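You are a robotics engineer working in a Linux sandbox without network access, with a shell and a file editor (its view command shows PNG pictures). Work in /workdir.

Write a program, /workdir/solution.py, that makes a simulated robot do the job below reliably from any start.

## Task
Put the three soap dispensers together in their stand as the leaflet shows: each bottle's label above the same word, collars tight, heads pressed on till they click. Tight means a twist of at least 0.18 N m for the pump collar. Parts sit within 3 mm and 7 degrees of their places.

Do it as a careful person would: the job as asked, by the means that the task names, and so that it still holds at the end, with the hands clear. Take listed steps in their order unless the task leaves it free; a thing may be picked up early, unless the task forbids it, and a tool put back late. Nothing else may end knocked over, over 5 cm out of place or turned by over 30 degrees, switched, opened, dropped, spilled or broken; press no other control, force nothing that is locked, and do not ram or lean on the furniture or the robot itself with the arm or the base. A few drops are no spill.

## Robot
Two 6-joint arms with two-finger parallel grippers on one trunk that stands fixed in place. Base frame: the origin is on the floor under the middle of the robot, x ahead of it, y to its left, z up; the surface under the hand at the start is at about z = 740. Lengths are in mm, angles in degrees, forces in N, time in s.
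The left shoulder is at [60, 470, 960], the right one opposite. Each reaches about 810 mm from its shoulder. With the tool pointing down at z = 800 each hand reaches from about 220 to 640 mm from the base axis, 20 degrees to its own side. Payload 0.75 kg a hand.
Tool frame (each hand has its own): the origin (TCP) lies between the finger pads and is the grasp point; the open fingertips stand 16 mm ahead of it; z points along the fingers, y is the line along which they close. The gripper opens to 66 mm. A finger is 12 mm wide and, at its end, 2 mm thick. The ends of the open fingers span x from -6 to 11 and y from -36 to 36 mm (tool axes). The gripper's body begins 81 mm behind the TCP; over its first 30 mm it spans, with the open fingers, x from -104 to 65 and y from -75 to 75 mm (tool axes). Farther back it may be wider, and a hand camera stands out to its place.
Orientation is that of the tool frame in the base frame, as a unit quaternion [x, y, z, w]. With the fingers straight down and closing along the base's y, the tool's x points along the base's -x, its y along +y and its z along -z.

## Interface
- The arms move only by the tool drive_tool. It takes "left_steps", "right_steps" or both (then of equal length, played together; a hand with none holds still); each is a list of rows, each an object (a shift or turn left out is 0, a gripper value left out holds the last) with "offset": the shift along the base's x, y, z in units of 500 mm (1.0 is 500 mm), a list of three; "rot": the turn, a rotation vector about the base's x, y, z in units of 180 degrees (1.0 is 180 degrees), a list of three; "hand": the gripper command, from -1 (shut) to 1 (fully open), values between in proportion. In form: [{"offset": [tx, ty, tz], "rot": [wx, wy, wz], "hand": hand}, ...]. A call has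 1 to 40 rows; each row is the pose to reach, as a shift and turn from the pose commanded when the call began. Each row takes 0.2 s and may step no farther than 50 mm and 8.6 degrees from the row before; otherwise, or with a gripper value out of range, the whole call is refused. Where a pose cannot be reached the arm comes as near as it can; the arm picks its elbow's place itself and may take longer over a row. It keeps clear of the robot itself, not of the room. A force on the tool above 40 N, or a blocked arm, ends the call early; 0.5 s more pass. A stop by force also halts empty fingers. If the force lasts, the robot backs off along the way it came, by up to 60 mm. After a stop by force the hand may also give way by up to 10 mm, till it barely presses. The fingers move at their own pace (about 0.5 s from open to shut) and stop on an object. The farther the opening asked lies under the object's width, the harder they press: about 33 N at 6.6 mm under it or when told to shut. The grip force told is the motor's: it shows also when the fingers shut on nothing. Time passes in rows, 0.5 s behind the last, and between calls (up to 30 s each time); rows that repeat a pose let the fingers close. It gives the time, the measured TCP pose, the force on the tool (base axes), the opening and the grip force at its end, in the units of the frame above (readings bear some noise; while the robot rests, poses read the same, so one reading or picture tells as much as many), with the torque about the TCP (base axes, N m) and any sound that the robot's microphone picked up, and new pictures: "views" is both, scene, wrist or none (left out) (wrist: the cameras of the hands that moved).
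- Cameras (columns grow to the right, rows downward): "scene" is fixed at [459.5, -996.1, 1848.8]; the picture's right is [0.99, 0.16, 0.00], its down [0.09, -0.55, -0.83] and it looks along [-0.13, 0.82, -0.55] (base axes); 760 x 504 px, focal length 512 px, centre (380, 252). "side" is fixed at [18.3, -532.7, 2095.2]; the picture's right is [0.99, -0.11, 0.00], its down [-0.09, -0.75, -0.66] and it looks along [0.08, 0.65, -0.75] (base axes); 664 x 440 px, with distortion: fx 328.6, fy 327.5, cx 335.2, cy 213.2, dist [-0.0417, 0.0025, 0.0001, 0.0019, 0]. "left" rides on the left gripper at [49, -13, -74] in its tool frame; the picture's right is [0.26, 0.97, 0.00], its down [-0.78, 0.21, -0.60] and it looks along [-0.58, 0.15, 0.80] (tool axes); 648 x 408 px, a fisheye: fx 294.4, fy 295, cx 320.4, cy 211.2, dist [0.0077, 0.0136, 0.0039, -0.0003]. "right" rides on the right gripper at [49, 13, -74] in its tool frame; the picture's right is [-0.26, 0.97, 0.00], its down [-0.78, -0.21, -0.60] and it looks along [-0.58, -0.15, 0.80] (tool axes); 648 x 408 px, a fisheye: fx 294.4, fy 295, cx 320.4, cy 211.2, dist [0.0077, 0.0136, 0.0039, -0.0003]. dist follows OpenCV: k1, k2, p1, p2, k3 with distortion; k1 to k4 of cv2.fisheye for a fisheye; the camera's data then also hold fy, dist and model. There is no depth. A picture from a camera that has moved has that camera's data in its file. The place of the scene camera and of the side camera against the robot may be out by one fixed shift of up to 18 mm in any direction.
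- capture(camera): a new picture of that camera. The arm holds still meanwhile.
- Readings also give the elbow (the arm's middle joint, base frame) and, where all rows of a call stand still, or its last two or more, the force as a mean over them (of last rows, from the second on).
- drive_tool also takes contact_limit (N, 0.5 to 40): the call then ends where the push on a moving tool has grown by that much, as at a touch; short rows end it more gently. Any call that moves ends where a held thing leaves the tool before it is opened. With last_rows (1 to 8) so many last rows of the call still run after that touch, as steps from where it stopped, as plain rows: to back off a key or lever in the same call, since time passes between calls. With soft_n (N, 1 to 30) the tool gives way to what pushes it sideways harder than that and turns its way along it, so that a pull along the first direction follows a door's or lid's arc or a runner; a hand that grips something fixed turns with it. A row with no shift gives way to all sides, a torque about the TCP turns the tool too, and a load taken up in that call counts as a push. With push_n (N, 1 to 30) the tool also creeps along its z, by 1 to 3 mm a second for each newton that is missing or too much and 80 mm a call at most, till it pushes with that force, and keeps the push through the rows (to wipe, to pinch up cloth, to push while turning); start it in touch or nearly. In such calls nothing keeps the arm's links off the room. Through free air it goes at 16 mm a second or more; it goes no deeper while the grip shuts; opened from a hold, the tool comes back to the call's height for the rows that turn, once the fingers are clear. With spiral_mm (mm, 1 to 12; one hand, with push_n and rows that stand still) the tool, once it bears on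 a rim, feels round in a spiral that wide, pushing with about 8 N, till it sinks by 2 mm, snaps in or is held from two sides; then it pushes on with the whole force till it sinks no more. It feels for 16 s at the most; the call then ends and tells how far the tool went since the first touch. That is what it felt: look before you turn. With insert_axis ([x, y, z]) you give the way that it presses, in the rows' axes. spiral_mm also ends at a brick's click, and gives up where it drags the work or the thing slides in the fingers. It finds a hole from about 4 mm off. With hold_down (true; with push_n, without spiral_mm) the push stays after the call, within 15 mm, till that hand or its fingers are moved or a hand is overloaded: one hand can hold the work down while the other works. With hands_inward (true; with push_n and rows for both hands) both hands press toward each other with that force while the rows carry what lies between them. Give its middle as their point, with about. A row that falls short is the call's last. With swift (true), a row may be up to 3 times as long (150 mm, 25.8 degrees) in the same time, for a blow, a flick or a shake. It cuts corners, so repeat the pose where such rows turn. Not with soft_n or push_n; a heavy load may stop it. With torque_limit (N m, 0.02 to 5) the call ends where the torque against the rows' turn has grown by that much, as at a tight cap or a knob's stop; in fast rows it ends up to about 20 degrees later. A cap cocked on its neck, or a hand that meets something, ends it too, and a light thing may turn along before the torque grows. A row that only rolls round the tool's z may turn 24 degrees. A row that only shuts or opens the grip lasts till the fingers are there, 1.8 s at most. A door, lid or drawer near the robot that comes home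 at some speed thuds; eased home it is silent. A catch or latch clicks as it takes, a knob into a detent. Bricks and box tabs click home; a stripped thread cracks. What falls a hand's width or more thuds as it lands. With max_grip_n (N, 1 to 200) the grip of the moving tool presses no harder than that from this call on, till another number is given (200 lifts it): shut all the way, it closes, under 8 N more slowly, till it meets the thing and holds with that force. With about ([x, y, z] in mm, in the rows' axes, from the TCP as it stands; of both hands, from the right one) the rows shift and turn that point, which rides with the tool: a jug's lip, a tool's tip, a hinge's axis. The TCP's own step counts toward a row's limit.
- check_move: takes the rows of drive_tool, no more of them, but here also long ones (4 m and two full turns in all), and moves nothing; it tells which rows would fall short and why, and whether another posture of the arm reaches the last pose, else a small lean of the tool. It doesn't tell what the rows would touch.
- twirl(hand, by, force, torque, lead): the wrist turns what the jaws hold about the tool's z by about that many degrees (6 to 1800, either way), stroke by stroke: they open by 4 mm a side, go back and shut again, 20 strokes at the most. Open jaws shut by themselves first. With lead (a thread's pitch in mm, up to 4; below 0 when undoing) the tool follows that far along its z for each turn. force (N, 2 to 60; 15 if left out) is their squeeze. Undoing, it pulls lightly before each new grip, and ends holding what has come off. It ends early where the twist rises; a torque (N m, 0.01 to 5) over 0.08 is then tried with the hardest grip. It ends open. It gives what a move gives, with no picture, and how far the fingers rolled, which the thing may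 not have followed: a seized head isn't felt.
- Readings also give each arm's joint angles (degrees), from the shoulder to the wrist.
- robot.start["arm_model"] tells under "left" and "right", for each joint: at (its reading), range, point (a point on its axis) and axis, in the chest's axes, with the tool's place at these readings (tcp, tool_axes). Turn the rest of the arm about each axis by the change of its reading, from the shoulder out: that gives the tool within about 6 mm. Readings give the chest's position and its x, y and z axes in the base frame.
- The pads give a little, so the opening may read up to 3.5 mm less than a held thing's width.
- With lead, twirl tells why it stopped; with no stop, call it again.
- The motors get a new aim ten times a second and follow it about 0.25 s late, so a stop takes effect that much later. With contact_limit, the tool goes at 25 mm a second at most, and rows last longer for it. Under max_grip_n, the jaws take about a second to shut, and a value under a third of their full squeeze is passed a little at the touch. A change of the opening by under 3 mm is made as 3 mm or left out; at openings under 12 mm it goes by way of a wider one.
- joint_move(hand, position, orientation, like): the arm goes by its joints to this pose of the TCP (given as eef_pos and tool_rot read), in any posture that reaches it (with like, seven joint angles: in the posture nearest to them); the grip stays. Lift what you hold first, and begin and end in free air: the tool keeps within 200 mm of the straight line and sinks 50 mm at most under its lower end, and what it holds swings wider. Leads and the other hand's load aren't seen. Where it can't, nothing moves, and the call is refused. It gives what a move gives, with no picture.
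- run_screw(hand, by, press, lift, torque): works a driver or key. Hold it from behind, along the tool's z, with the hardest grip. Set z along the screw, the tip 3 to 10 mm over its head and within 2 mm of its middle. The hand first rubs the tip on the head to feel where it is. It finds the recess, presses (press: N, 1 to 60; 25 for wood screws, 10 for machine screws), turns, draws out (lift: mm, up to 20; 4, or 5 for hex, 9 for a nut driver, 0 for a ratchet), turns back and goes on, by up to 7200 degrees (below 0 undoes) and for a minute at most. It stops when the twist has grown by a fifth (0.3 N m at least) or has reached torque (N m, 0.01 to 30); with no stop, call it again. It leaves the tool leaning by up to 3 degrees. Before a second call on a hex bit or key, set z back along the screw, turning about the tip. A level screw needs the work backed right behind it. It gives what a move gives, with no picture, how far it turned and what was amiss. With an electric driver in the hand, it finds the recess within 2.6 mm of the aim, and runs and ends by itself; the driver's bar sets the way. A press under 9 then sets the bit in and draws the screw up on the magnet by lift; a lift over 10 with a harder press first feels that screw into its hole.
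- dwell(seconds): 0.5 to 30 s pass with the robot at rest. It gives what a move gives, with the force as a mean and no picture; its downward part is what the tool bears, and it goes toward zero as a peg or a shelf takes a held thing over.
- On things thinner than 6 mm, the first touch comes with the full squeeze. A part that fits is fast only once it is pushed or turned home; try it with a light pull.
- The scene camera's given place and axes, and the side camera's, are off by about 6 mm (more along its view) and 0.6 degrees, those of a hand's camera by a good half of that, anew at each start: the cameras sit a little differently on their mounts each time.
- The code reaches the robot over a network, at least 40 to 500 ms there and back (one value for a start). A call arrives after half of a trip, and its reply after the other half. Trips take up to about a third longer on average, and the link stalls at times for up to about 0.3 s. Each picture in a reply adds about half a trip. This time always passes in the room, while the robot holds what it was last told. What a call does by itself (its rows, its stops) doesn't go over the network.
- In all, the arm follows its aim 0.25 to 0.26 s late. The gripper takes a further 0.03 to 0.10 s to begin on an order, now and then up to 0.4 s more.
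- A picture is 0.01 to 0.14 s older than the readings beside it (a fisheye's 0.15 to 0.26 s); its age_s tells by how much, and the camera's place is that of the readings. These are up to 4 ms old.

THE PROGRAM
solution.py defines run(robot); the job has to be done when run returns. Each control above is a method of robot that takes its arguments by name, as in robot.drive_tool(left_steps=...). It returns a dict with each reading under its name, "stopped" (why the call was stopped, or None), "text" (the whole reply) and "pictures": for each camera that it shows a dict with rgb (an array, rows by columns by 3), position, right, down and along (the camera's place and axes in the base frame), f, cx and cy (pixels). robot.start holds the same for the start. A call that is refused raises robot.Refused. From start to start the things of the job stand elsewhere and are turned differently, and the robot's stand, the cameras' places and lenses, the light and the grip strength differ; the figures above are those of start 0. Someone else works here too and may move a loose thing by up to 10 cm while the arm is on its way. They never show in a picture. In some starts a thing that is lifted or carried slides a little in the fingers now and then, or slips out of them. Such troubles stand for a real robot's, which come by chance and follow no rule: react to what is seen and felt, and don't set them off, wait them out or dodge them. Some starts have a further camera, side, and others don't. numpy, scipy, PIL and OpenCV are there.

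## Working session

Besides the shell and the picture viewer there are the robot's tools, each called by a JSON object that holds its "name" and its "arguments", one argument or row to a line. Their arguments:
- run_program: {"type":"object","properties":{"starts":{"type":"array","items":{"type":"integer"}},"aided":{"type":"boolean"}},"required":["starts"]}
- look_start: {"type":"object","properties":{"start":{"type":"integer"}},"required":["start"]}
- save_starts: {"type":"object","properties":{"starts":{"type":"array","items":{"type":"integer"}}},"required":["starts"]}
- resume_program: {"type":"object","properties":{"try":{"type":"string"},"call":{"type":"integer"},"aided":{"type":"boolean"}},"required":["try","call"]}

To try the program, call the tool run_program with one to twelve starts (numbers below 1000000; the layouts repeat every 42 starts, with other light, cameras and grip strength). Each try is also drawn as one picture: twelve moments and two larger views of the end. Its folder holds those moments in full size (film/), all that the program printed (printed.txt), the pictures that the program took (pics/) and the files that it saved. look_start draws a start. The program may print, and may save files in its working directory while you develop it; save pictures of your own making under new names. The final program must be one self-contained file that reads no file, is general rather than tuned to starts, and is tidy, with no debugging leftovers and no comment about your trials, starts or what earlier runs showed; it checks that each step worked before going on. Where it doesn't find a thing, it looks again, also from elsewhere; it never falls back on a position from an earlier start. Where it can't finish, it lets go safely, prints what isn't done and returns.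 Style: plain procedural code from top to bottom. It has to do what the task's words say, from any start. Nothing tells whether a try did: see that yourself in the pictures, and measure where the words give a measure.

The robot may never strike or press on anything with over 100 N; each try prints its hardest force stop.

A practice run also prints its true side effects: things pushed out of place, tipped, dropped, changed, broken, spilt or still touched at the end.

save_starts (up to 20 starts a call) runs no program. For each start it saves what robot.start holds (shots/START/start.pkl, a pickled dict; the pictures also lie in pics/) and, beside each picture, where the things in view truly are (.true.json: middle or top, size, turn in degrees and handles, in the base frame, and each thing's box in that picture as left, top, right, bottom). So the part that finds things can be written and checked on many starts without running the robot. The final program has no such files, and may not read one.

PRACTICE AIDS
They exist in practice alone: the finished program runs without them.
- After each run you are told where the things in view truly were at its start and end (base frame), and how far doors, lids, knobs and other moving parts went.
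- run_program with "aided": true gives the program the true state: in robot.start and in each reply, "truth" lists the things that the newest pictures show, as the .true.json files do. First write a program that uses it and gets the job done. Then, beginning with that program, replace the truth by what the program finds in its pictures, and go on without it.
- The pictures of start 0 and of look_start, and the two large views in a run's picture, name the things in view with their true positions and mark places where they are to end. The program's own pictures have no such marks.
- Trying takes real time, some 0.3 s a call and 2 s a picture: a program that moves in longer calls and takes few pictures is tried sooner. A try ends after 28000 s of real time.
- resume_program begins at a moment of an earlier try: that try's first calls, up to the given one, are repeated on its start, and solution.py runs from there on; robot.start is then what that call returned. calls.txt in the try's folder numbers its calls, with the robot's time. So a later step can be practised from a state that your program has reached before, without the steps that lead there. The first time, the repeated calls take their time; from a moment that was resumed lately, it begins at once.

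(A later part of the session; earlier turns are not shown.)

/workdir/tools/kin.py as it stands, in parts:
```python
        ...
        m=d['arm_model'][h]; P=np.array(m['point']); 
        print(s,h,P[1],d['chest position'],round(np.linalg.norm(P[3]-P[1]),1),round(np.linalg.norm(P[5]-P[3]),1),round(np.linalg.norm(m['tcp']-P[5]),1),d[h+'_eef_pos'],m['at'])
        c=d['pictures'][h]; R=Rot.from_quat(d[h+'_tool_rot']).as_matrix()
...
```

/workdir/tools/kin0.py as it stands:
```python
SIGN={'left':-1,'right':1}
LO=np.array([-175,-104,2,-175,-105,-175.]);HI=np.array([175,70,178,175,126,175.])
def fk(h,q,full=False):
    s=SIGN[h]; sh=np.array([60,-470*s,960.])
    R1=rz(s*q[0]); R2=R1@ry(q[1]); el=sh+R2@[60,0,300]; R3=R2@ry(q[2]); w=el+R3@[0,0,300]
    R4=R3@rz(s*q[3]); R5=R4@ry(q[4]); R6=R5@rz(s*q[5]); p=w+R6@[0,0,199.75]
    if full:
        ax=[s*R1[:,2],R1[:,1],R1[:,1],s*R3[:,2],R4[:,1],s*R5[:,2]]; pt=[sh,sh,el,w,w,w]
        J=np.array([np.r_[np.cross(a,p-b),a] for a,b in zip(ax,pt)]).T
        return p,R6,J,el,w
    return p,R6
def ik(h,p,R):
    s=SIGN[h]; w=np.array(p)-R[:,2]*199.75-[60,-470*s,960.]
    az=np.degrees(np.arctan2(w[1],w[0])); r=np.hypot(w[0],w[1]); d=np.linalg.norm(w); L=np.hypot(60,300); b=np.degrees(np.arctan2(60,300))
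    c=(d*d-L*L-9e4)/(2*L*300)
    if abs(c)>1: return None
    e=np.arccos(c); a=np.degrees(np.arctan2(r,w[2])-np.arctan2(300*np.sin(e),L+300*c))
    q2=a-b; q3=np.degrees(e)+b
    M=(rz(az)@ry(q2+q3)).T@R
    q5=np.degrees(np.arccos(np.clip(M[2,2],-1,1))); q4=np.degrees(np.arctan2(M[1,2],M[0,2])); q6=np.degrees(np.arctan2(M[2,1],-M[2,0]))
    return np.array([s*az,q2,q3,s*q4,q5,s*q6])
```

```bash
cd /workdir/runs; for d in 007*; do stat -c '%y %n' $d/solution.py $d/log.pkl $d/film.png $d/pics/000_left.png; ls -t $d/pics/*.png | head -1 | xargs stat -c '%y %n'; done; cat 007_start0/printed.txt | head; cat > ../tools/an1.py <<'E'
import sys
exec(open('/workdir/tools/base0.py').read()); exec(open('/workdir/tools/kin0.py').read())
np.set_printoptions(precision=2)
log=pickle.load(open(sys.argv[1],'rb'))
for i,(h,C,o,im) in enumerate(log[:int(sys.argv[3])]):
    if i<int(sys.argv[2]): continue
    p=np.array(o[h+'_eef_pos']);R=Rot.from_quat(o[h+'_tool_rot']).as_matrix()
    q=ik(h,p,R); qc=ik(h,*C); qj=np.delete(o[h+'_joint angles'],2)
    J=fk(h,q,True)[2].copy(); J[:3]/=1000
    tau=J.T@np.r_[o[h+'_ft_force'],o[h+'_wrist_torque']]
    print(i,h[0],'q',q,'c-q',qc-q,'tau',tau, 'dj',qj-q if i<8 else '')
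E
python3 ../tools/an1.py 007_start0/log.pkl 0 112
```

```text
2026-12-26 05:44:45.175297345 +0000 007_start0/solution.py
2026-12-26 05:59:06.948327169 +0000 007_start0/log.pkl
1970-01-01 00:00:00.000000000 +0000 007_start0/film.png
1970-01-01 00:00:00.000000000 +0000 007_start0/pics/000_left.png
1970-01-01 00:00:00.000000000 +0000 007_start0/pics/000_left.png
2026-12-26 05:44:41.177286590 +0000 007_start2/solution.py
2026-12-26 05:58:15.940327169 +0000 007_start2/log.pkl
1970-01-01 00:00:00.000000000 +0000 007_start2/film.png
1970-01-01 00:00:00.000000000 +0000 007_start2/pics/000_left.png
1970-01-01 00:00:00.000000000 +0000 007_start2/pics/000_left.png
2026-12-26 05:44:44.052660466 +0000 007_start3/solution.py
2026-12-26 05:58:12.404327169 +0000 007_start3/log.pkl
1970-01-01 00:00:00.000000000 +0000 007_start3/film.png
1970-01-01 00:00:00.000000000 +0000 007_start3/pics/000_left.png
1970-01-01 00:00:00.000000000 +0000 007_start3/pics/000_left.png
0 l q [50.67  9.69 75.32  0.01 95.89 50.56] c-q [0. 0. 0. 0. 0. 0.] tau [ 0.1  -0.11 -0.08  0.03  0.    0.01] dj [ 0.03  0.11 -0.12 -0.01  0.01 -0.06]
1 r q [ 60.54  15.88  64.81  -0.1  100.17  60.29] c-q [0. 0. 0. 0. 0. 0.] tau [ 0.12  0.17  0.22  0.06  0.07 -0.  ] dj [-0.04  0.02 -0.11  0.1   0.03  0.01]
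2 r q [ 11.38 -21.37 107.07   0.56  94.19  11.65] c-q [ 0.38 -0.16  0.9  -0.56 -0.62  0.11] tau [-0.07  0.07 -2.45 -0.11 -1.88  0.04] dj [ 0.02  0.07 -0.17  0.04  0.11 -0.15]
3 l q [ -7.2   10.04 105.39  -0.33  64.74  64.55] c-q [-0.26  0.96 -0.95  0.33 -0.18 -0.23] tau [-0.    0.7   3.04  0.05  1.95  0.02] dj [ 0.    0.06 -0.19  0.03  0.06 -0.15]
4 l q [ 38.2   -1.21 109.34   3.9   50.61  -7.85] c-q [ 0.56  0.48 -0.6  -1.2  -0.48  0.99] tau [-0.17  0.62  3.03 -0.26  1.74 -0.06] dj [-0.    0.11 -0.14  0.1   0.09 -0.15]
5 l q [ 15.98 -18.82 129.63   1.11  69.26 -11.7 ] c-q [ 0.54 -0.11  0.74 -1.11 -0.71  0.99] tau [ 0.25  0.   -2.33  0.32 -1.83  0.03] dj [ 0.02  0.12 -0.13 -0.01  0.14  0.  ]
6 l q [ 33.13  37.17  58.34   6.88  70.53 -22.01] c-q [ 0.57  0.13 -0.84 -1.03 -0.41  0.57] tau [ 0.41  1.36  3.87 -0.14  2.9  -0.02] dj [-0.03  0.13 -0.24  0.02  0.17 -0.19]
7 l q [51.43 21.91 77.24  0.71 81.49 15.68] c-q [ 0.4  -0.72 -0.15 -0.71  0.23  1.01] tau [ 0.01 -0.14 -3.81  0.11 -3.12  0.03] dj [-0.03  0.09 -0.14 -0.01  0.11 -0.08]
8 l q [51.64 21.7  77.66  0.65 81.6  16.38] c-q [ 0.48 -0.5  -0.57 -0.65  0.12  0.31] tau [-0.15  0.6  -1.65 -0.   -1.78 -0.01] dj 
9 l q [51.98 21.67 77.66  0.65 81.62 16.35] c-q [ 0.44 -0.48 -0.57 -0.65  0.1   0.34] tau [-0.21  0.58 -0.94  0.04 -1.08  0.04] dj 
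10 l q [52.27 21.67 77.68  0.56 81.66 16.43] c-q [ 0.46 -0.47 -0.59 -0.56  0.05  0.26] tau [0.16 2.15 2.32 0.14 0.55 0.02] dj 
11 l q [52.58 21.72 77.5   0.56 81.79 16.39] c-q [ 0.44 -0.52 -0.41 -0.56 -0.07  0.3 ] tau [ 0.31  1.37  1.46  0.26  0.36 -0.02] dj 
12 l q [52.85 21.67 77.58  0.66 81.69 16.39] c-q [ 0.47 -0.48 -0.49 -0.66  0.02  0.3 ] tau [-0.31  1.01  0.62 -0.01 -0.09  0.02] dj 
13 l q [53.39 21.62 77.58  0.5  81.71 16.48] c-q [ 0.43 -0.42 -0.49 -0.5   0.01  0.21] tau [-0.58  0.72 -0.46 -0.14 -0.73  0.03] dj 
14 l q [53.4  21.63 77.53  0.5  81.75 16.49] c-q [ 0.13 -0.43 -0.44 -0.5  -0.04  0.2 ] tau [-0.04  1.16  0.92  0.09  0.01  0.01] dj 
15 l q [53.24 21.66 77.45  0.5  81.81 16.34] c-q [-0.02 -0.46 -0.36 -0.5  -0.09  0.35] tau [0.07 0.98 0.92 0.13 0.05 0.04] dj 
16 l q [52.76 21.62 77.47  0.59 81.76 16.2 ] c-q [ 0.16 -0.42 -0.38 -0.59 -0.05  0.49] tau [ 0.16  0.76  0.09  0.   -0.44  0.02] dj 
17 l q [52.73 21.62 77.44  0.59 81.79 16.39] c-q [-0.11 -0.43 -0.35 -0.59 -0.07  0.3 ] tau [ 0.34  0.09 -1.36  0.22 -0.93 -0.07] dj 
18 l q [52.27 21.56 77.58  0.52 81.62 16.3 ] c-q [-0.05 -0.36 -0.49 -0.52  0.1   0.39] tau [-0.29  0.36 -1.54  0.02 -1.19  0.01] dj 
19 l q [51.97 21.58 77.53  0.52 81.65 16.25] c-q [-0.15 -0.38 -0.44 -0.52  0.06  0.44] tau [ 0.12  0.65 -0.61  0.17 -0.67  0.02] dj 
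20 l q [51.25 21.5  77.63  0.61 81.57 15.99] c-q [ 0.17 -0.31 -0.54 -0.61  0.15  0.7 ] tau [ 0.69  0.59 -0.24  0.36 -0.38 -0.01] dj 
21 l q [51.11 21.48 77.63  0.45 81.56 16.24] c-q [-0.09 -0.28 -0.54 -0.45  0.15  0.45] tau [-0.44  0.2  -1.72 -0.05 -1.26  0.02] dj 
22 l q [50.61 21.61 77.47  0.61 81.63 16.08] c-q [ 0.01 -0.41 -0.38 -0.61  0.08  0.61] tau [ 0.22 -0.02 -2.34  0.2  -1.62  0.01] dj 
23 l q [50.19 21.5  77.63  0.64 81.42 16.15] c-q [ 0.04 -0.31 -0.54 -0.64  0.3   0.54] tau [ 0.21  0.08 -1.23  0.03 -0.99 -0.01] dj 
24 l q [51.71 21.48 77.59  0.46 81.6  16.61] c-q [ 0.12 -0.28 -0.5  -0.46  0.12  0.08] tau [ 0.26  0.63 -0.07  0.08 -0.53  0.01] dj 
25 l q [51.63 21.52 77.51  0.78 81.7  16.35] c-q [ 0.19 -0.02 -0.42 -0.78  0.01  0.34] tau [ 0.11 -0.51 -1.08 -0.02 -0.38  0.  ] dj 
26 l q [51.62 21.5  77.53  0.77 81.69 16.23] c-q [ 0.2   0.29 -0.44 -0.77  0.02  0.46] tau [ 0.49 -0.42 -0.6   0.19 -0.11 -0.02] dj 
27 l q [51.66 21.49 77.57  0.61 81.64 16.3 ] c-q [ 0.16  0.6  -0.48 -0.61  0.08  0.39] tau [ 0.18 -0.21  1.61  0.22  1.24  0.05] dj 
28 l q [51.65 21.55 77.56  0.61 81.59 16.28] c-q [ 0.17  0.85 -0.47 -0.61  0.12  0.41] tau [-0.21 -1.32 -0.54  0.04  0.42  0.03] dj 
29 l q [51.64 22.34 77.48  0.62 81.7  16.27] c-q [ 0.18  0.35 -0.39 -0.62  0.02  0.42] tau [ 0.32  0.32  1.86  0.12  1.12 -0.  ] dj 
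30 l q [51.62 22.53 77.79  0.65 81.45 16.24] c-q [ 0.2   0.66 -0.7  -0.65  0.26  0.45] tau [0.1  0.3  1.9  0.05 1.17 0.03] dj 
31 l q [51.64 22.65 77.79  0.59 81.65 16.27] c-q [ 0.18  0.25 -0.7  -0.59  0.06  0.42] tau [0.1  0.29 1.52 0.01 0.99 0.  ] dj 
32 l q [51.61 22.66 77.73  0.65 81.39 16.23] c-q [ 0.21 -0.06 -0.64 -0.65  0.33  0.46] tau [ 0.1  -0.43 -2.21  0.17 -1.33 -0.02] dj 
33 l q [51.63 22.76 77.57  0.59 81.76 16.26] c-q [ 0.2  -0.47 -0.48 -0.59 -0.05  0.43] tau [-0.15  1.11  1.    0.08  0.03  0.03] dj 
34 l q [51.59 22.6  77.78  0.65 81.4  16.06] c-q [ 0.24 -0.61 -0.69 -0.65  0.32  0.63] tau [ 0.24  0.25 -2.1   0.03 -1.64  0.05] dj 
35 l q [51.63 22.64 77.69  0.52 81.67 16.16] c-q [ 0.19 -1.04 -0.6  -0.52  0.04  0.53] tau [ 0.09  1.79  0.   -0.01 -1.11  0.02] dj 
36 l q [51.51 22.09 77.7   0.71 81.67 16.24] c-q [ 0.31 -0.9  -0.61 -0.71  0.05  0.45] tau [ 0.12  1.45 -0.76  0.1  -1.24  0.  ] dj 
37 l q [51.59 21.64 77.65  0.58 81.57 16.44] c-q [ 0.23 -0.85 -0.56 -0.58  0.15  0.25] tau [-0.09  0.55 -2.16  0.06 -1.78  0.01] dj 
38 l q [51.58 21.63 77.54  0.65 81.78 16.43] c-q [ 0.24 -1.24 -0.45 -0.65 -0.06  0.26] tau [ 0.49  2.58  1.28  0.28 -0.5   0.01] dj 
39 l q [51.55 21.06 77.52  0.68 81.8  16.39] c-q [ 0.28 -1.07 -0.43 -0.68 -0.08  0.3 ] tau [ 0.25  1.61 -0.58  0.2  -1.37 -0.  ] dj 
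40 l q [51.57 20.53 77.52  0.61 81.81 16.32] c-q [ 0.25 -0.94 -0.43 -0.61 -0.1   0.37] tau [-0.07  1.06 -1.49  0.04 -1.6  -0.02] dj 
41 l q [51.56 20.68 77.5   0.61 81.7  16.31] c-q [ 0.26  0.52 -0.41 -0.61  0.02  0.38] tau [ 0.44 -0.02  1.73  0.29  1.32  0.01] dj 
42 l q [51.56 20.71 77.74  0.67 81.52 16.29] c-q [ 0.27  0.49 -0.35 -0.67  0.2   0.4 ] tau [-0.22 -0.32  1.64 -0.21  1.27 -0.01] dj 
43 l q [51.58 20.82 77.79  0.61 81.67 16.32] c-q [ 0.25  0.37 -0.1  -0.61  0.05  0.37] tau [-0.1  -0.86 -1.73 -0.11 -0.7  -0.01] dj 
44 l q [51.62 20.87 78.07  0.52 81.82 16.38] c-q [ 0.2   0.32 -0.08 -0.52 -0.11  0.31] tau [-0.13  0.23  1.5  -0.05  0.88  0.02] dj 
45 l q [51.57 20.95 77.98  0.65 82.02 16.31] c-q [ 0.25  0.24  0.31 -0.65 -0.3   0.38] tau [-0.26 -1.53 -1.67 -0.13 -0.4  -0.03] dj 
46 l q [51.61 20.89 78.88  0.52 81.41 16.36] c-q [ 0.22  0.31 -0.29 -0.52  0.31  0.33] tau [ 0.04 -1.5  -2.07  0.05 -0.68  0.  ] dj 
47 l q [51.6  20.94 78.86  0.52 81.79 16.35] c-q [ 0.23  0.25  0.23 -0.52 -0.07  0.34] tau [-0.1  -1.41 -1.06  0.05 -0.27  0.02] dj 
48 l q [51.61 20.88 79.15  0.52 81.56 16.36] c-q [ 0.21  0.31 -0.36 -0.52  0.16  0.33] tau [-0.2  -0.96 -1.97 -0.13 -0.85  0.02] dj 
49 l q [51.56 20.92 79.13  0.65 81.73 16.29] c-q [ 0.27  0.27 -0.64 -0.65 -0.01  0.4 ] tau [-0.07  0.96  3.29 -0.11  1.9  -0.02] dj 
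50 l q [51.56 20.96 78.83  0.58 81.48 16.19] c-q [ 0.26  0.23 -0.64 -0.58  0.23  0.49] tau [-0.19  0.31  0.51  0.    0.34  0.05] dj 
51 l q [51.56 20.92 78.49  0.65 81.96 16.19] c-q [ 0.26  0.28 -0.6  -0.65 -0.24  0.5 ] tau [0.09 0.9  3.33 0.01 1.95 0.03] dj 
52 l q [51.56 21.05 78.2   0.61 81.86 16.2 ] c-q [ 0.26  0.14 -0.71 -0.61 -0.15  0.49] tau [-0.13  1.08  2.96  0.02  1.79  0.03] dj 
53 l q [51.59 21.02 77.7   0.55 81.88 16.23] c-q [ 0.23  0.17 -0.61 -0.55 -0.17  0.45] tau [ 0.66  1.53  3.62  0.37  1.98 -0.02] dj 
54 l q [51.57 20.96 77.46  0.55 81.77 16.22] c-q [ 0.25  0.23 -0.77 -0.55 -0.05  0.47] tau [-0.13  0.94  3.1   0.06  1.95  0.02] dj 
55 l q [51.62 20.97 77.12  0.45 81.75 16.28] c-q [ 0.21  0.23 -0.83 -0.45 -0.03  0.41] tau [-0.1   1.61  3.51  0.05  1.97  0.01] dj 
56 l q [51.56 21.   76.57  0.61 81.89 16.2 ] c-q [ 0.27  0.19 -0.68 -0.61 -0.17  0.49] tau [0.27 1.11 3.38 0.19 2.07 0.02] dj 
57 l q [51.57 20.96 76.35  0.51 81.8  16.23] c-q [ 0.25  0.24 -0.86 -0.51 -0.08  0.46] tau [ 0.    1.06  3.26  0.08  2.17 -0.01] dj 
58 l q [51.59 21.   76.99  0.54 81.78 16.24] c-q [ 0.24  0.19  0.09 -0.54 -0.06  0.45] tau [-0.17 -1.56 -2.01 -0.07 -0.71 -0.03] dj 
59 l q [51.56 21.02 77.04  0.61 81.81 16.2 ] c-q [ 0.26  0.17  0.05 -0.31 -0.09  0.49] tau [ 0.35 -1.29 -2.07  0.15 -0.88 -0.01] dj 
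60 l q [51.6  21.01 77.17  0.87 81.65 16.3 ] c-q [ 0.23  0.18 -0.08 -0.27  0.06  0.38] tau [-0.21 -1.4  -2.2  -0.17 -0.83 -0.03] dj 
61 l q [51.65 20.96 77.43  1.09 81.57 16.33] c-q [ 0.17  0.24 -0.34 -0.19  0.14  0.36] tau [ 0.08 -1.28 -1.83 -0.01 -0.6  -0.03] dj 
62 l q [51.61 20.95 77.49  1.61 81.46 16.2 ] c-q [ 0.22  0.24 -0.4  -0.41  0.26  0.49] tau [ 0.15 -0.21  0.35 -0.03  0.25  0.  ] dj 
63 l q [51.64 21.13 77.19  1.9  81.79 16.31] c-q [ 0.18  0.06 -0.1  -0.4  -0.08  0.38] tau [-0.06 -0.19  0.15 -0.13  0.06 -0.03] dj 
64 l q [51.56 21.06 77.33  2.41 81.67 16.16] c-q [ 0.26  0.14 -0.24 -0.41  0.04  0.53] tau [-0.04 -0.14  0.45 -0.09  0.29 -0.02] dj 
65 l q [51.56 21.06 77.34  2.41 81.66 16.16] c-q [ 0.26  0.14 -0.25 -0.71  0.06  0.53] tau [0.35 0.09 0.65 0.01 0.33 0.  ] dj 
66 l q [51.58 21.11 77.28  2.25 82.05 16.21] c-q [ 0.24  0.09 -0.19 -0.85 -0.33  0.48] tau [-0.31  0.84  3.16 -0.08  1.89 -0.  ] dj 
67 l q [51.56 21.08 77.34  2.06 81.73 16.09] c-q [ 0.26  0.12 -0.25 -0.96 -0.02  0.59] tau [-0.41 -0.23 -0.41 -0.03 -0.02  0.04] dj 
68 l q [51.58 21.12 77.24  1.54 81.85 16.19] c-q [ 0.25  0.07 -0.15 -0.74 -0.14  0.5 ] tau [-0.1  -0.03  0.62  0.04  0.41 -0.  ] dj 
69 l q [51.57 21.02 77.41  1.06 81.69 16.14] c-q [ 0.25  0.17 -0.32 -0.66  0.02  0.55] tau [-0.04  0.26  0.7   0.07  0.3   0.01] dj 
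70 l q [51.56 21.02 77.42  1.06 81.69 16.13] c-q [ 0.27  0.18 -0.33 -1.06  0.03  0.56] tau [ 0.07 -0.7  -0.85  0.16 -0.34  0.01] dj 
71 l q [51.6  21.06 77.36  0.55 81.76 16.14] c-q [ 0.22  0.13 -0.27 -0.95 -0.05  0.55] tau [-0.09 -0.22  0.28  0.07  0.23 -0.  ] dj 
72 l q [51.6  21.12 77.32  0.03 81.82 16.21] c-q [ 0.23  0.08 -0.23 -0.83 -0.11  0.48] tau [-0.3   0.06  0.4  -0.    0.21  0.02] dj 
73 l q [51.56 21.12 77.3  -0.38 81.84 16.08] c-q [ 0.27  0.08 -0.21 -0.82 -0.13  0.61] tau [-0.29  0.19  0.6   0.01  0.31  0.07] dj 
74 l q [51.58 21.11 77.45 -0.68 81.48 16.15] c-q [ 0.24  0.09 -0.36 -0.92  0.24  0.53] tau [ 0.36 -0.96 -2.68  0.25 -1.41  0.02] dj 
75 l q [51.6  21.1  77.49  0.32 81.47 16.39] c-q [ 0.22  0.09 -0.4  -0.32  0.25  0.3 ] tau [-0.25 -0.84 -2.3  -0.24 -1.3  -0.04] dj 
76 l q [51.55 21.12 77.52  0.55 81.96 16.19] c-q [ 0.28  0.07 -0.43 -0.55  0.06  0.5 ] tau [-0.07  0.13  0.62 -0.11  0.24  0.01] dj 
77 l q [51.55 21.1  77.58  0.55 81.93 16.19] c-q [ 0.27  0.1  -0.49 -0.55  0.39  0.5 ] tau [-0.16 -1.18 -2.55 -0.13 -1.44  0.01] dj 
78 l q [51.58 21.1  77.59  0.45 81.97 16.24] c-q [ 0.24  0.09 -0.5  -0.45  0.64  0.45] tau [-0.13 -0.88 -2.35 -0.14 -1.37  0.  ] dj 
79 l q [51.6  21.03 77.75  0.52 82.4  16.25] c-q [ 0.23  0.16 -0.66 -0.52  0.52  0.44] tau [-0.   -0.17 -0.83 -0.07 -0.77 -0.  ] dj 
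80 l q [51.57 21.07 77.69  0.52 82.83 16.22] c-q [ 0.26  0.12 -0.6  -0.52  0.39  0.47] tau [-0.3   0.33  0.65 -0.04  0.14 -0.01] dj 
81 l q [51.59 21.03 77.75  0.55 83.48 16.1 ] c-q [ 0.23  0.16 -0.66 -0.55  0.24  0.59] tau [0.28 0.56 1.16 0.04 0.41 0.04] dj 
82 l q [51.6  21.04 77.72  0.52 83.65 16.11] c-q [ 0.22  0.15 -0.63 -0.52 -0.24  0.57] tau [ 0.34  1.7   3.54  0.01  1.68 -0.02] dj 
83 l q [51.56 21.1  77.62  0.58 83.38 16.06] c-q [ 0.27  0.1  -0.53 -0.58 -0.26  0.63] tau [0.24 0.44 0.84 0.21 0.55 0.03] dj 
84 l q [51.56 21.08 77.66  0.58 82.94 16.1 ] c-q [ 0.26  0.11 -0.57 -0.58 -0.13  0.59] tau [0.   0.37 0.74 0.13 0.61 0.02] dj 
85 l q [51.52 21.05 77.68  0.64 82.63 16.05] c-q [ 0.3   0.14 -0.59 -0.64 -0.12  0.64] tau [0.4  0.23 0.94 0.3  0.85 0.04] dj 
86 l q [51.56 21.07 77.67  0.55 82.28 16.1 ] c-q [ 0.26  0.13 -0.58 -0.55 -0.16  0.59] tau [-0.57  0.52  1.73 -0.12  1.29  0.  ] dj 
87 l q [51.55 20.99 77.75  0.58 81.71 16.08] c-q [ 0.27  0.2  -0.66 -0.58  0.01  0.61] tau [-0.02 -0.87 -1.74  0.14 -0.71  0.04] dj 
88 l q [51.56 21.13 77.53  0.55 81.53 16.1 ] c-q [ 0.26  0.07 -0.44 -0.55 -0.21  0.59] tau [ 0.25 -0.16 -0.51  0.16 -0.12  0.  ] dj 
89 l q [51.52 21.1  77.56  0.55 81.12 16.05] c-q [ 0.31  0.1  -0.47 -0.55 -0.21  0.64] tau [ 0.24 -0.45 -0.68  0.21 -0.12 -0.02] dj 
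90 l q [51.55 21.11 77.58  0.55 80.67 16.08] c-q [ 0.27  0.09 -0.49 -0.55 -0.16  0.61] tau [ 0.   -0.34 -0.87  0.1  -0.32  0.  ] dj 
91 l q [51.52 21.12 77.59  0.61 80.34 16.04] c-q [ 0.3   0.08 -0.5  -0.61 -0.22  0.65] tau [-0.19 -0.34 -0.7   0.02 -0.21  0.  ] dj 
92 l q [51.53 21.04 77.67  0.58 81.32 16.06] c-q [ 0.29  0.15 -0.58 -0.58  0.39  0.63] tau [0.01 0.38 0.55 0.03 0.03 0.05] dj 
93 l q [51.54 21.02 77.67  0.58 81.33 16.43] c-q [ 0.28  0.17 -0.58 -0.58  0.38  0.56] tau [ 0.11 -0.56 -1.23  0.01 -0.75 -0.03] dj 
94 l q [51.53 21.01 77.72  0.58 81.3  16.89] c-q [ 0.29  0.19 -0.63 -0.58  0.41  0.4 ] tau [ 0.01 -0.09 -0.76 -0.02 -0.61  0.01] dj 
95 l q [51.55 21.11 77.56  0.55 81.52 17.03] c-q [ 0.27  0.09 -0.47 -0.55  0.2   0.56] tau [ 0.01  0.22  0.25 -0.01 -0.05  0.03] dj 
96 l q [51.55 21.11 77.56  0.55 81.51 17.17] c-q [ 0.27  0.09 -0.47 -0.55  0.2   0.71] tau [-0.04  0.2   0.18 -0.06 -0.11 -0.03] dj 
97 l q [51.54 21.12 77.53  0.55 81.54 17.49] c-q [ 0.28  0.08 -0.44 -0.55  0.18  0.7 ] tau [ 0.32  0.16  0.06  0.14 -0.18 -0.02] dj 
98 l q [51.54 21.1  77.56  0.55 81.52 17.99] c-q [ 0.29  0.1  -0.47 -0.55  0.19  0.7 ] tau [-0.13  0.55  0.66 -0.07  0.12  0.01] dj 
99 l q [51.54 21.1  77.56  0.55 81.52 17.99] c-q [ 0.29  0.1  -0.47 -0.55  0.19  0.4 ] tau [-0.37  0.29  0.4  -0.19  0.02 -0.03] dj 
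100 l q [51.54 21.07 77.59  0.55 81.53 17.99] c-q [ 0.29  0.13 -0.5  -0.55  0.19  0.1 ] tau [ 0.1   0.82  1.99 -0.01  0.94  0.01] dj 
101 l q [51.58 21.08 77.54  0.45 81.62 17.58] c-q [ 0.24  0.11 -0.45 -0.45  0.09  0.21] tau [ 0.01  0.99  2.33 -0.04  1.15  0.01] dj 
102 l q [51.58 21.05 77.57  0.45 81.63 17.22] c-q [ 0.24  0.14 -0.48 -0.45  0.09  0.27] tau [ 0.04  0.86  2.62 -0.02  1.44  0.03] dj 
103 l q [51.58 21.06 77.6   0.45 81.59 16.82] c-q [ 0.24  0.13 -0.51 -0.45  0.12  0.27] tau [-0.13  0.7   2.03 -0.09  1.02 -0.  ] dj 
104 l q [51.58 21.09 77.54  0.45 81.63 16.35] c-q [ 0.24  0.11 -0.45 -0.45  0.09  0.34] tau [0.18 0.37 1.08 0.06 0.57 0.01] dj 
105 l q [51.58 21.09 77.54  0.45 81.63 15.99] c-q [ 0.24  0.11 -0.45 -0.45  0.08  0.3 ] tau [ 0.05  0.55  1.31 -0.02  0.69 -0.  ] dj 
106 l q [51.59 21.1  77.51  0.45 81.64 15.63] c-q [ 0.23  0.09 -0.42 -0.45  0.07  0.26] tau [0.13 0.15 1.24 0.05 0.85 0.02] dj 
107 l q [51.58 21.11 77.47  0.45 81.67 15.26] c-q [ 0.24  0.08 -0.38 -0.45  0.05  0.23] tau [-0.2   0.65  1.45 -0.09  0.73  0.01] dj 
108 l q [51.51 21.14 77.44  0.61 81.72 14.81] c-q [ 0.31  0.06 -0.35 -0.61 -0.    0.28] tau [ 0.12  0.27  1.44 -0.01  0.92 -0.  ] dj 
109 l q [51.56 21.2  77.35  0.52 81.8  16.21] c-q [ 0.26 -0.   -0.26 -0.52 -0.09  0.48] tau [-0.1   0.31  1.19 -0.11  0.74 -0.04] dj 
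110 l q [ -8.37  -8.27 114.1   -5.29  53.52  15.  ] c-q [ 0.69  0.96 -0.65 -1.08 -0.56  1.8 ] tau [-0.51  0.38  2.53 -0.22  1.65 -0.07] dj 
111 l q [54.1  35.07 50.28 -0.41 94.64 56.47] c-q [-0.17  1.13 -2.25  0.41  1.12  0.03] tau [ 0.44  1.48  3.83  0.09  2.96 -0.02] dj 
```

```bash
cd /workdir; cat > tools/cam0.py <<'E'
import cv2
def project(im,Pc):
    x,y,z=Pc[...,0],Pc[...,1],Pc[...,2]; r=np.hypot(x,y)+1e-9; t=np.arctan2(r,z); k=im['dist']; t2=t*t
    s=t*(1+t2*(k[0]+t2*(k[1]+t2*(k[2]+t2*k[3]))))/r
    return np.stack([im['f']*x*s+im['cx'],im['fy']*y*s+im['cy']],-1)
def unproject(im,uv):
    x=(uv[...,0]-im['cx'])/im['f']; y=(uv[...,1]-im['cy'])/im['fy']; d=np.hypot(x,y)+1e-9; t=d.copy(); k=im['dist']
    for _ in range(6):
        t2=t*t; t=d/(1+t2*(k[0]+t2*(k[1]+t2*(k[2]+t2*k[3]))))
    return np.stack([np.sin(t)*x/d,np.sin(t)*y/d,np.cos(t)],-1)
def camR(im):
    M=np.array([im['right'],im['down'],im['along']]).T
    return Rot.from_matrix(M).as_matrix()
E
cat > tools/sfm.py <<'E'
import sys,json
exec(open('/workdir/tools/base0.py').read()); exec(open('/workdir/tools/kin0.py').read()); exec(open('/workdir/tools/cam0.py').read())
np.set_printoptions(precision=2)
import scipy.sparse as sp, scipy.sparse.linalg as sl
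log=pickle.load(open(sys.argv[1]+'/log.pkl','rb'))
V=[(h,C,o,im) for h,C,o,im in log if im is not None]
mask={}
for h in SIGN:
    g=np.array([im['rgb'].max(2) for hh,C,o,im in V if hh==h]); m=(np.percentile(g,70,axis=0)<105).astype(np.uint8)
    mask[h]=255*(1-cv2.dilate(m,np.ones((13,13),np.uint8)))
cv2.imwrite('/workdir/view/mask.png',np.hstack([mask['left'],mask['right']]))
sift=cv2.SIFT_create(contrastThreshold=0.015)
F=[]
for h,C,o,im in V:
    g=cv2.cvtColor(im['rgb'],cv2.COLOR_RGB2GRAY); k,d=sift.detectAndCompute(g,mask[h])
    uv=np.array([a.pt for a in k])-0.25; d=np.sqrt(d/d.sum(1,keepdims=True))
    F.append((uv,d,unproject(im,uv)))
print('feat',[len(f[0]) for f in F])
P=np.array([v[3]['position'] for v in V]); R=np.array([camR(v[3]) for v in V])
# pair matches
M=[]
for i in range(len(V)):
  for j in range(i):
    s=F[i][1]@F[j][1].T; b=s.argmax(1); ss=np.sort(s,1)[:,-2:]; dd=np.sqrt(np.maximum(2-2*ss,0))
    ok=(dd[:,1]<0.75*dd[:,0])&(s.argmax(0)[b]==np.arange(len(b)))
    a=np.nonzero(ok)[0]; b=b[ok]
    if len(a)<20: continue
    ra,rb=F[i][2][a],F[j][2][b]; ok=(ra[:,2]>.3)&(rb[:,2]>.3); a,b,ra,rb=a[ok],b[ok],ra[ok],rb[ok]
    if len(a)<20: continue
    E,m=cv2.findEssentialMat(ra[:,:2]/ra[:,2:],rb[:,:2]/rb[:,2:],np.eye(3),cv2.RANSAC,0.999,0.004)
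    m=m.ravel()>0
    if m.sum()>=20: M.append((i,j,a[m],b[m]))
print('pairs',len(M),sum(len(m[2]) for m in M))
off=np.cumsum([0]+[len(f[0]) for f in F])
from scipy.sparse.csgraph import connected_components
a=np.concatenate([off[m[0]]+m[2] for m in M]); b=np.concatenate([off[m[1]]+m[3] for m in M])
n,lab=connected_components(sp.coo_matrix((np.ones(len(a)),(a,b)),shape=(off[-1],off[-1])),directed=False)
cnt=np.bincount(lab); vi=np.repeat(np.arange(len(V)),np.diff(off)); UV=np.vstack([f[0] for f in F]); RAY=np.vstack([f[2] for f in F])
sel=cnt[lab]>=3; vi,UV,RAY,lab=vi[sel],UV[sel],RAY[sel],np.unique(lab[sel],return_inverse=True)[1]
def tri(P,R,w):
    d=np.einsum('nij,nj->ni',R[vi],RAY); A=(np.eye(3)-d[:,:,None]*d[:,None,:])*w[:,None,None]
    H=np.zeros((lab.max()+1,3,3));g=np.zeros((lab.max()+1,3)); np.add.at(H,lab,A); np.add.at(g,lab,np.einsum('nij,nj->ni',A,P[vi]))
    return np.linalg.solve(H+1e-6*np.eye(3),g[...,None])[...,0]
X=tri(P,R,np.ones(len(vi))); P0,R0=P.copy(),R.copy()
def skew(v):
    S=np.zeros(v.shape+(3,)); S[...,0,1]=-v[...,2];S[...,0,2]=v[...,1];S[...,1,0]=v[...,2];S[...,1,2]=-v[...,0];S[...,2,0]=-v[...,1];S[...,2,1]=v[...,0]; return S
nv=len(V)
for it,c in enumerate([30,30,20,10,10,5,5,3,3,2,2,1,1,1,1,.7,.7,.7,.7,.7]):
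    d=X[lab]-P[vi]; L=np.linalg.norm(d,axis=1); u=d/L[:,None]; w=np.einsum('nij,nj->ni',R[vi],RAY)
    r=(u-w)*294; e=np.linalg.norm(r,axis=1); W=1/(1+(e/c)**2)*(L>60)*(L<1500)
    Jx=(np.eye(3)-u[:,:,None]*u[:,None,:])/L[:,None,None]*294; Jr=skew(w)*294
    n=len(vi); rows=np.arange(3*n).reshape(n,3,1).repeat(9,2)
    cols=np.concatenate([6*vi[:,None]+np.arange(6),6*nv+3*lab[:,None]+np.arange(3)],1)[:,None,:].repeat(3,1)
    sw=np.sqrt(W)
    J=sp.csr_matrix(((np.concatenate([-Jx,Jr,Jx],2)*sw[:,None,None]).ravel(),(rows.ravel(),cols.ravel())),shape=(3*n,6*nv+3*len(X)))
    pr=np.r_[np.tile([1/15**2]*3+[1/0.1**2]*3,nv)*0.25,np.full(3*len(X),1e-5)]
    r0=np.r_[np.hstack([P-P0,Rot.from_matrix(R@R0.transpose(0,2,1)).as_rotvec()]).ravel(),np.zeros(3*len(X))]
    dx=-sl.spsolve((J.T@J+sp.diags(pr)).tocsc(),J.T@(r*sw[:,None]).ravel()+pr*r0)
    dv=dx[:6*nv].reshape(nv,6); P=P+dv[:,:3]; R=Rot.from_rotvec(dv[:,3:]).as_matrix()@R; X=X+dx[6*nv:].reshape(-1,3)
print('median err',np.median(e),(e<1.5).mean(),len(e),len(X))
n_in=np.bincount(vi,e<1.5,nv)
for i,v in enumerate(V): print(i,v[0][0],int(n_in[i]),P[i]-P0[i],Rot.from_matrix(R[i]@R0[i].T).as_rotvec(degrees=True),np.delete(v[2][v[0]+'_joint angles'],2))
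pickle.dump(dict(P=P,R=R,X=X,vi=vi,lab=lab,RAY=RAY,UV=UV,e=e,n_in=n_in),open(sys.argv[1]+'/sfm.pkl','wb'))
E
time python3 tools/sfm.py runs/007_start0
```

```text
feat [1281, 1070, 329, 1451, 748, 1400, 970, 1117, 1165, 1220, 640, 1195, 1179, 1589, 1095, 1276, 1396, 740, 604, 1604, 564, 756, 834, 1275, 723, 686, 1050, 1379, 387, 1349, 993, 1088, 631, 1690, 1049, 1264, 362, 1344, 667, 979, 968, 1517, 699, 1317, 670, 859, 617, 1141, 565, 731, 866, 861, 396, 1122]
pairs 775 48639
median err 0.3691497344075413 0.7163764357169322 21592 2918
0 l 363 [ 3.87 -4.16 -0.79] [ 1.77 -0.45  0.25] [50.7  9.8 75.2  0.  95.9 50.5]
1 r 322 [-3.31  6.24  4.11] [ 2.46  0.23 -2.75] [ 60.5  15.9  64.7   0.  100.2  60.3]
2 l 38 [-5.59 -0.94 -5.02] [ 1.05  1.96 -0.7 ] [ -7.2  10.1 105.2  -0.3  64.8  64.4]
3 l 552 [ 0.94 -1.61 -2.66] [ 1.99 -0.05 -0.61] [ 38.2  -1.1 109.2   4.   50.7  -8. ]
4 l 235 [-3.19 -1.3  -1.53] [ 1.61  1.06 -0.65] [ 16.  -18.7 129.5   1.1  69.4 -11.7]
5 l 339 [ 3.55 -0.85 -2.82] [ 2.01  0.16 -0.22] [ 33.1  37.3  58.1   6.9  70.7 -22.2]
6 l 302 [ 4.61 -4.01 -0.58] [ 1.75 -0.37 -0.33] [51.4 22.  77.1  0.7 81.6 15.6]
7 l 253 [-6.94  0.15 -3.7 ] [ 1.39  1.97 -0.32] [ -8.3  -8.2 114.   -5.4  53.6  15.1]
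8 l 308 [ 5.87 -5.64 -1.66] [ 1.8  -0.52  0.31] [54.1 35.2 50.2 -0.3 94.7 56.4]
9 l 432 [-3.36 -2.02 -3.72] [ 2.16  0.12 -0.38] [ 33.  -30.8 141.7  -9.1  33.6  14.8]
10 l 129 [ 0.8  -2.59 -0.94] [ 1.83  0.21 -0.63] [ 39.8  -5.8 118.8   1.6  67.4 -30.3]
11 l 396 [-6.57  0.33 -5.17] [ 1.45  1.69 -1.17] [ -3.8  -2.2 119.3  19.   32.9 -31.1]
12 l 331 [ 1.76 -1.05 -1.2 ] [ 1.86  0.48 -0.32] [ 28.6  16.8  84.    1.3  79.9 -27.9]
13 l 430 [-2.85  0.79 -5.43] [ 1.74  1.07 -0.79] [  8.2  11.1  98.5  16.7  42.7 -29.8]
14 l 147 [ 1.79 -0.41 -2.86] [1.87 0.48 0.08] [ 24.8  45.6  45.1   1.2  90.7 -53.9]
15 l 427 [-1.78  0.98 -3.14] [ 1.71  1.14 -0.43] [ 10.4  11.8  91.1   2.9  70.  -13.5]
16 l 432 [-2.    1.32 -2.2 ] [ 1.62  1.38 -0.19] [  4.6  14.2  83.3   1.   83.8 -51.5]
17 l 259 [-5.18  0.59 -3.57] [ 1.19  1.68 -0.68] [ -2.8   6.8 105.1   0.6  68.    3.4]
18 l 132 [-3.82  1.53 -4.37] [ 1.25  1.65 -0.31] [-3.9 15.5 84.1  0.  80.4 57.1]
19 l 409 [ 2.58 -1.42 -3.87] [ 2.02 -0.2  -0.54] [ 36.9  23.1  80.5  14.8  46.4 -26. ]
20 l 142 [-5.01 -1.35 -3.24] [ 1.35  1.39 -0.92] [  4.8 -15.  133.9   1.1  61.4 -15.9]
21 l 244 [-2.52 -0.6  -2.14] [ 1.59  1.07 -0.86] [ 17.2   1.4 116.2   1.   62.2  -6.9]
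22 l 211 [ 0.78 -2.65 -2.99] [ 1.66  0.04 -0.8 ] [ 41.6  13.4 101.6  -0.3  64.7  62.8]
23 l 502 [-5.27 -1.21 -4.4 ] [ 1.78  1.04 -0.91] [ 11.7 -16.  132.7   7.9  29.8 -12.1]
24 l 228 [-3.22  0.84 -3.48] [ 1.42  1.49 -0.57] [ 4.5 15.3 94.2  0.7 70.5 10.7]
25 l 207 [-8.08 -1.97 -4.06] [ 0.78  1.88 -0.71] [-16.2  -7.5 125.6   1.5  59.7 -13.7]
26 l 359 [-2.42 -0.25 -1.5 ] [ 1.65  1.24 -0.59] [ 10.6  -7.  115.6   1.1  72.3 -48.9]
27 l 497 [ 0.45 -1.21 -2.85] [ 1.98  0.09 -0.77] [ 37.1   1.8 109.4   3.2  46.2  -5.5]
28 r 79 [10.29  0.23  4.86] [ 1.91 -1.52 -4.05] [ 26.4   7.6 107.6   0.2  64.8  60.8]
29 r 343 [-0.98 -5.72  5.01] [ 2.92 -0.06 -4.96] [ 31.2  -1.1 117.3  25.9  41.  -48.3]
30 r 273 [ 1.6   4.55 -0.  ] [ 2.54 -1.21 -3.4 ] [37.9 45.4 48.8  0.5 85.5 39.5]
31 r 366 [-0.89 -1.25  4.76] [ 2.95 -1.3  -4.29] [ 29.4  -6.1 119.2   5.4  56.9 -19.5]
32 r 192 [8.7  1.11 2.34] [ 2.36 -1.16 -3.35] [36.2 14.  85.7 -0.8 80.  96.1]
33 r 455 [3.08 2.82 4.81] [ 4.52 -1.21 -2.94] [ 27.6  13.  103.9 -16.   32.8  27.7]
34 r 221 [-4.06 -2.81 -0.66] [ 3.03 -1.56 -3.77] [ 33.3  23.3  80.5   1.2  77.  -37.1]
35 r 269 [-12.14   1.45  -0.1 ] [ 3.88  1.68 -2.64] [64.2 42.4 45.  -2.4 68.1  7.7]
36 r 92 [10.31 -0.92  3.71] [ 2.37 -0.41 -3.66] [ 40.8  20.8  83.7  -1.2  76.5 118.1]
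37 r 211 [-11.89  -0.37   1.23] [ 4.41  2.4  -2.51] [ 63.6  30.1  86.4 -16.9  25.9  24.9]
38 r 190 [9.89 0.12 2.44] [ 2.38 -1.14 -3.18] [ 34.1  31.3  60.4  -1.   88.6 109.5]
39 r 345 [-0.73  3.53  1.7 ] [ 3.11 -1.09 -3.66] [39.1 17.9 89.3 -2.6 65.6 20.6]
40 r 316 [-0.19  4.24 -0.01] [ 2.63 -1.52 -3.32] [36.  28.2 65.2  0.5 86.7 19.3]
41 r 365 [-5.03  4.62 -0.08] [ 4.49 -0.01 -2.41] [43.9 49.8 36.4 -5.9 63.9 13.1]
42 r 289 [3.79 2.38 3.28] [ 2.32 -1.91 -3.68] [ 27.   -2.6 105.3   0.4  77.3  20.7]
43 r 329 [-4.9  -0.34 -0.99] [ 3.27 -0.7  -3.5 ] [ 39.5  45.1  47.8   3.3  82.3 -24.1]
44 r 213 [8.22 2.3  1.22] [ 2.02 -2.12 -3.65] [25.7 14.8 88.3 -0.1 77.2 61.2]
45 r 305 [1.11 1.77 6.99] [ 3.75 -1.06 -3.77] [ 32.3 -16.6 138.4 -10.3  38.7  27. ]
46 r 143 [-1.82  2.19  2.94] [ 2.47 -0.72 -4.14] [ 47.3   9.  107.6   0.4  62.9  31. ]
47 r 413 [-3.08  1.62  5.81] [ 4.51  0.33 -2.93] [ 44.4  -3.7 126.  -21.9  33.3  41.5]
48 r 109 [ 7.34 -3.22  0.49] [ 2.31 -2.78 -3.45] [ 23.9  25.3  77.6  -1.   77.2 100.5]
49 r 226 [6.19 2.1  4.5 ] [ 2.31 -2.05 -3.74] [ 22.6  -2.6 108.3  -0.9  71.2  22.7]
50 r 290 [3.67 4.5  2.19] [ 2.45 -1.2  -3.48] [38.4 15.7 82.9 -0.3 81.3 51.2]
51 r 321 [2.2  1.21 2.02] [ 2.33 -2.18 -3.87] [22.9 10.6 95.9  1.2 73.7 -6.7]
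52 r 97 [10.8  -2.32  1.92] [ 2.07 -1.85 -3.29] [23.9 27.7 80.8 -0.7 71.5 93.1]
53 r 390 [-2.07 -1.25  6.79] [ 3.62 -0.47 -4.29] [ 37.1 -16.3 136.2   4.1  38.5  -7. ]
real	5m1.909s
user	6m9.165s
sys	0m4.923s
```

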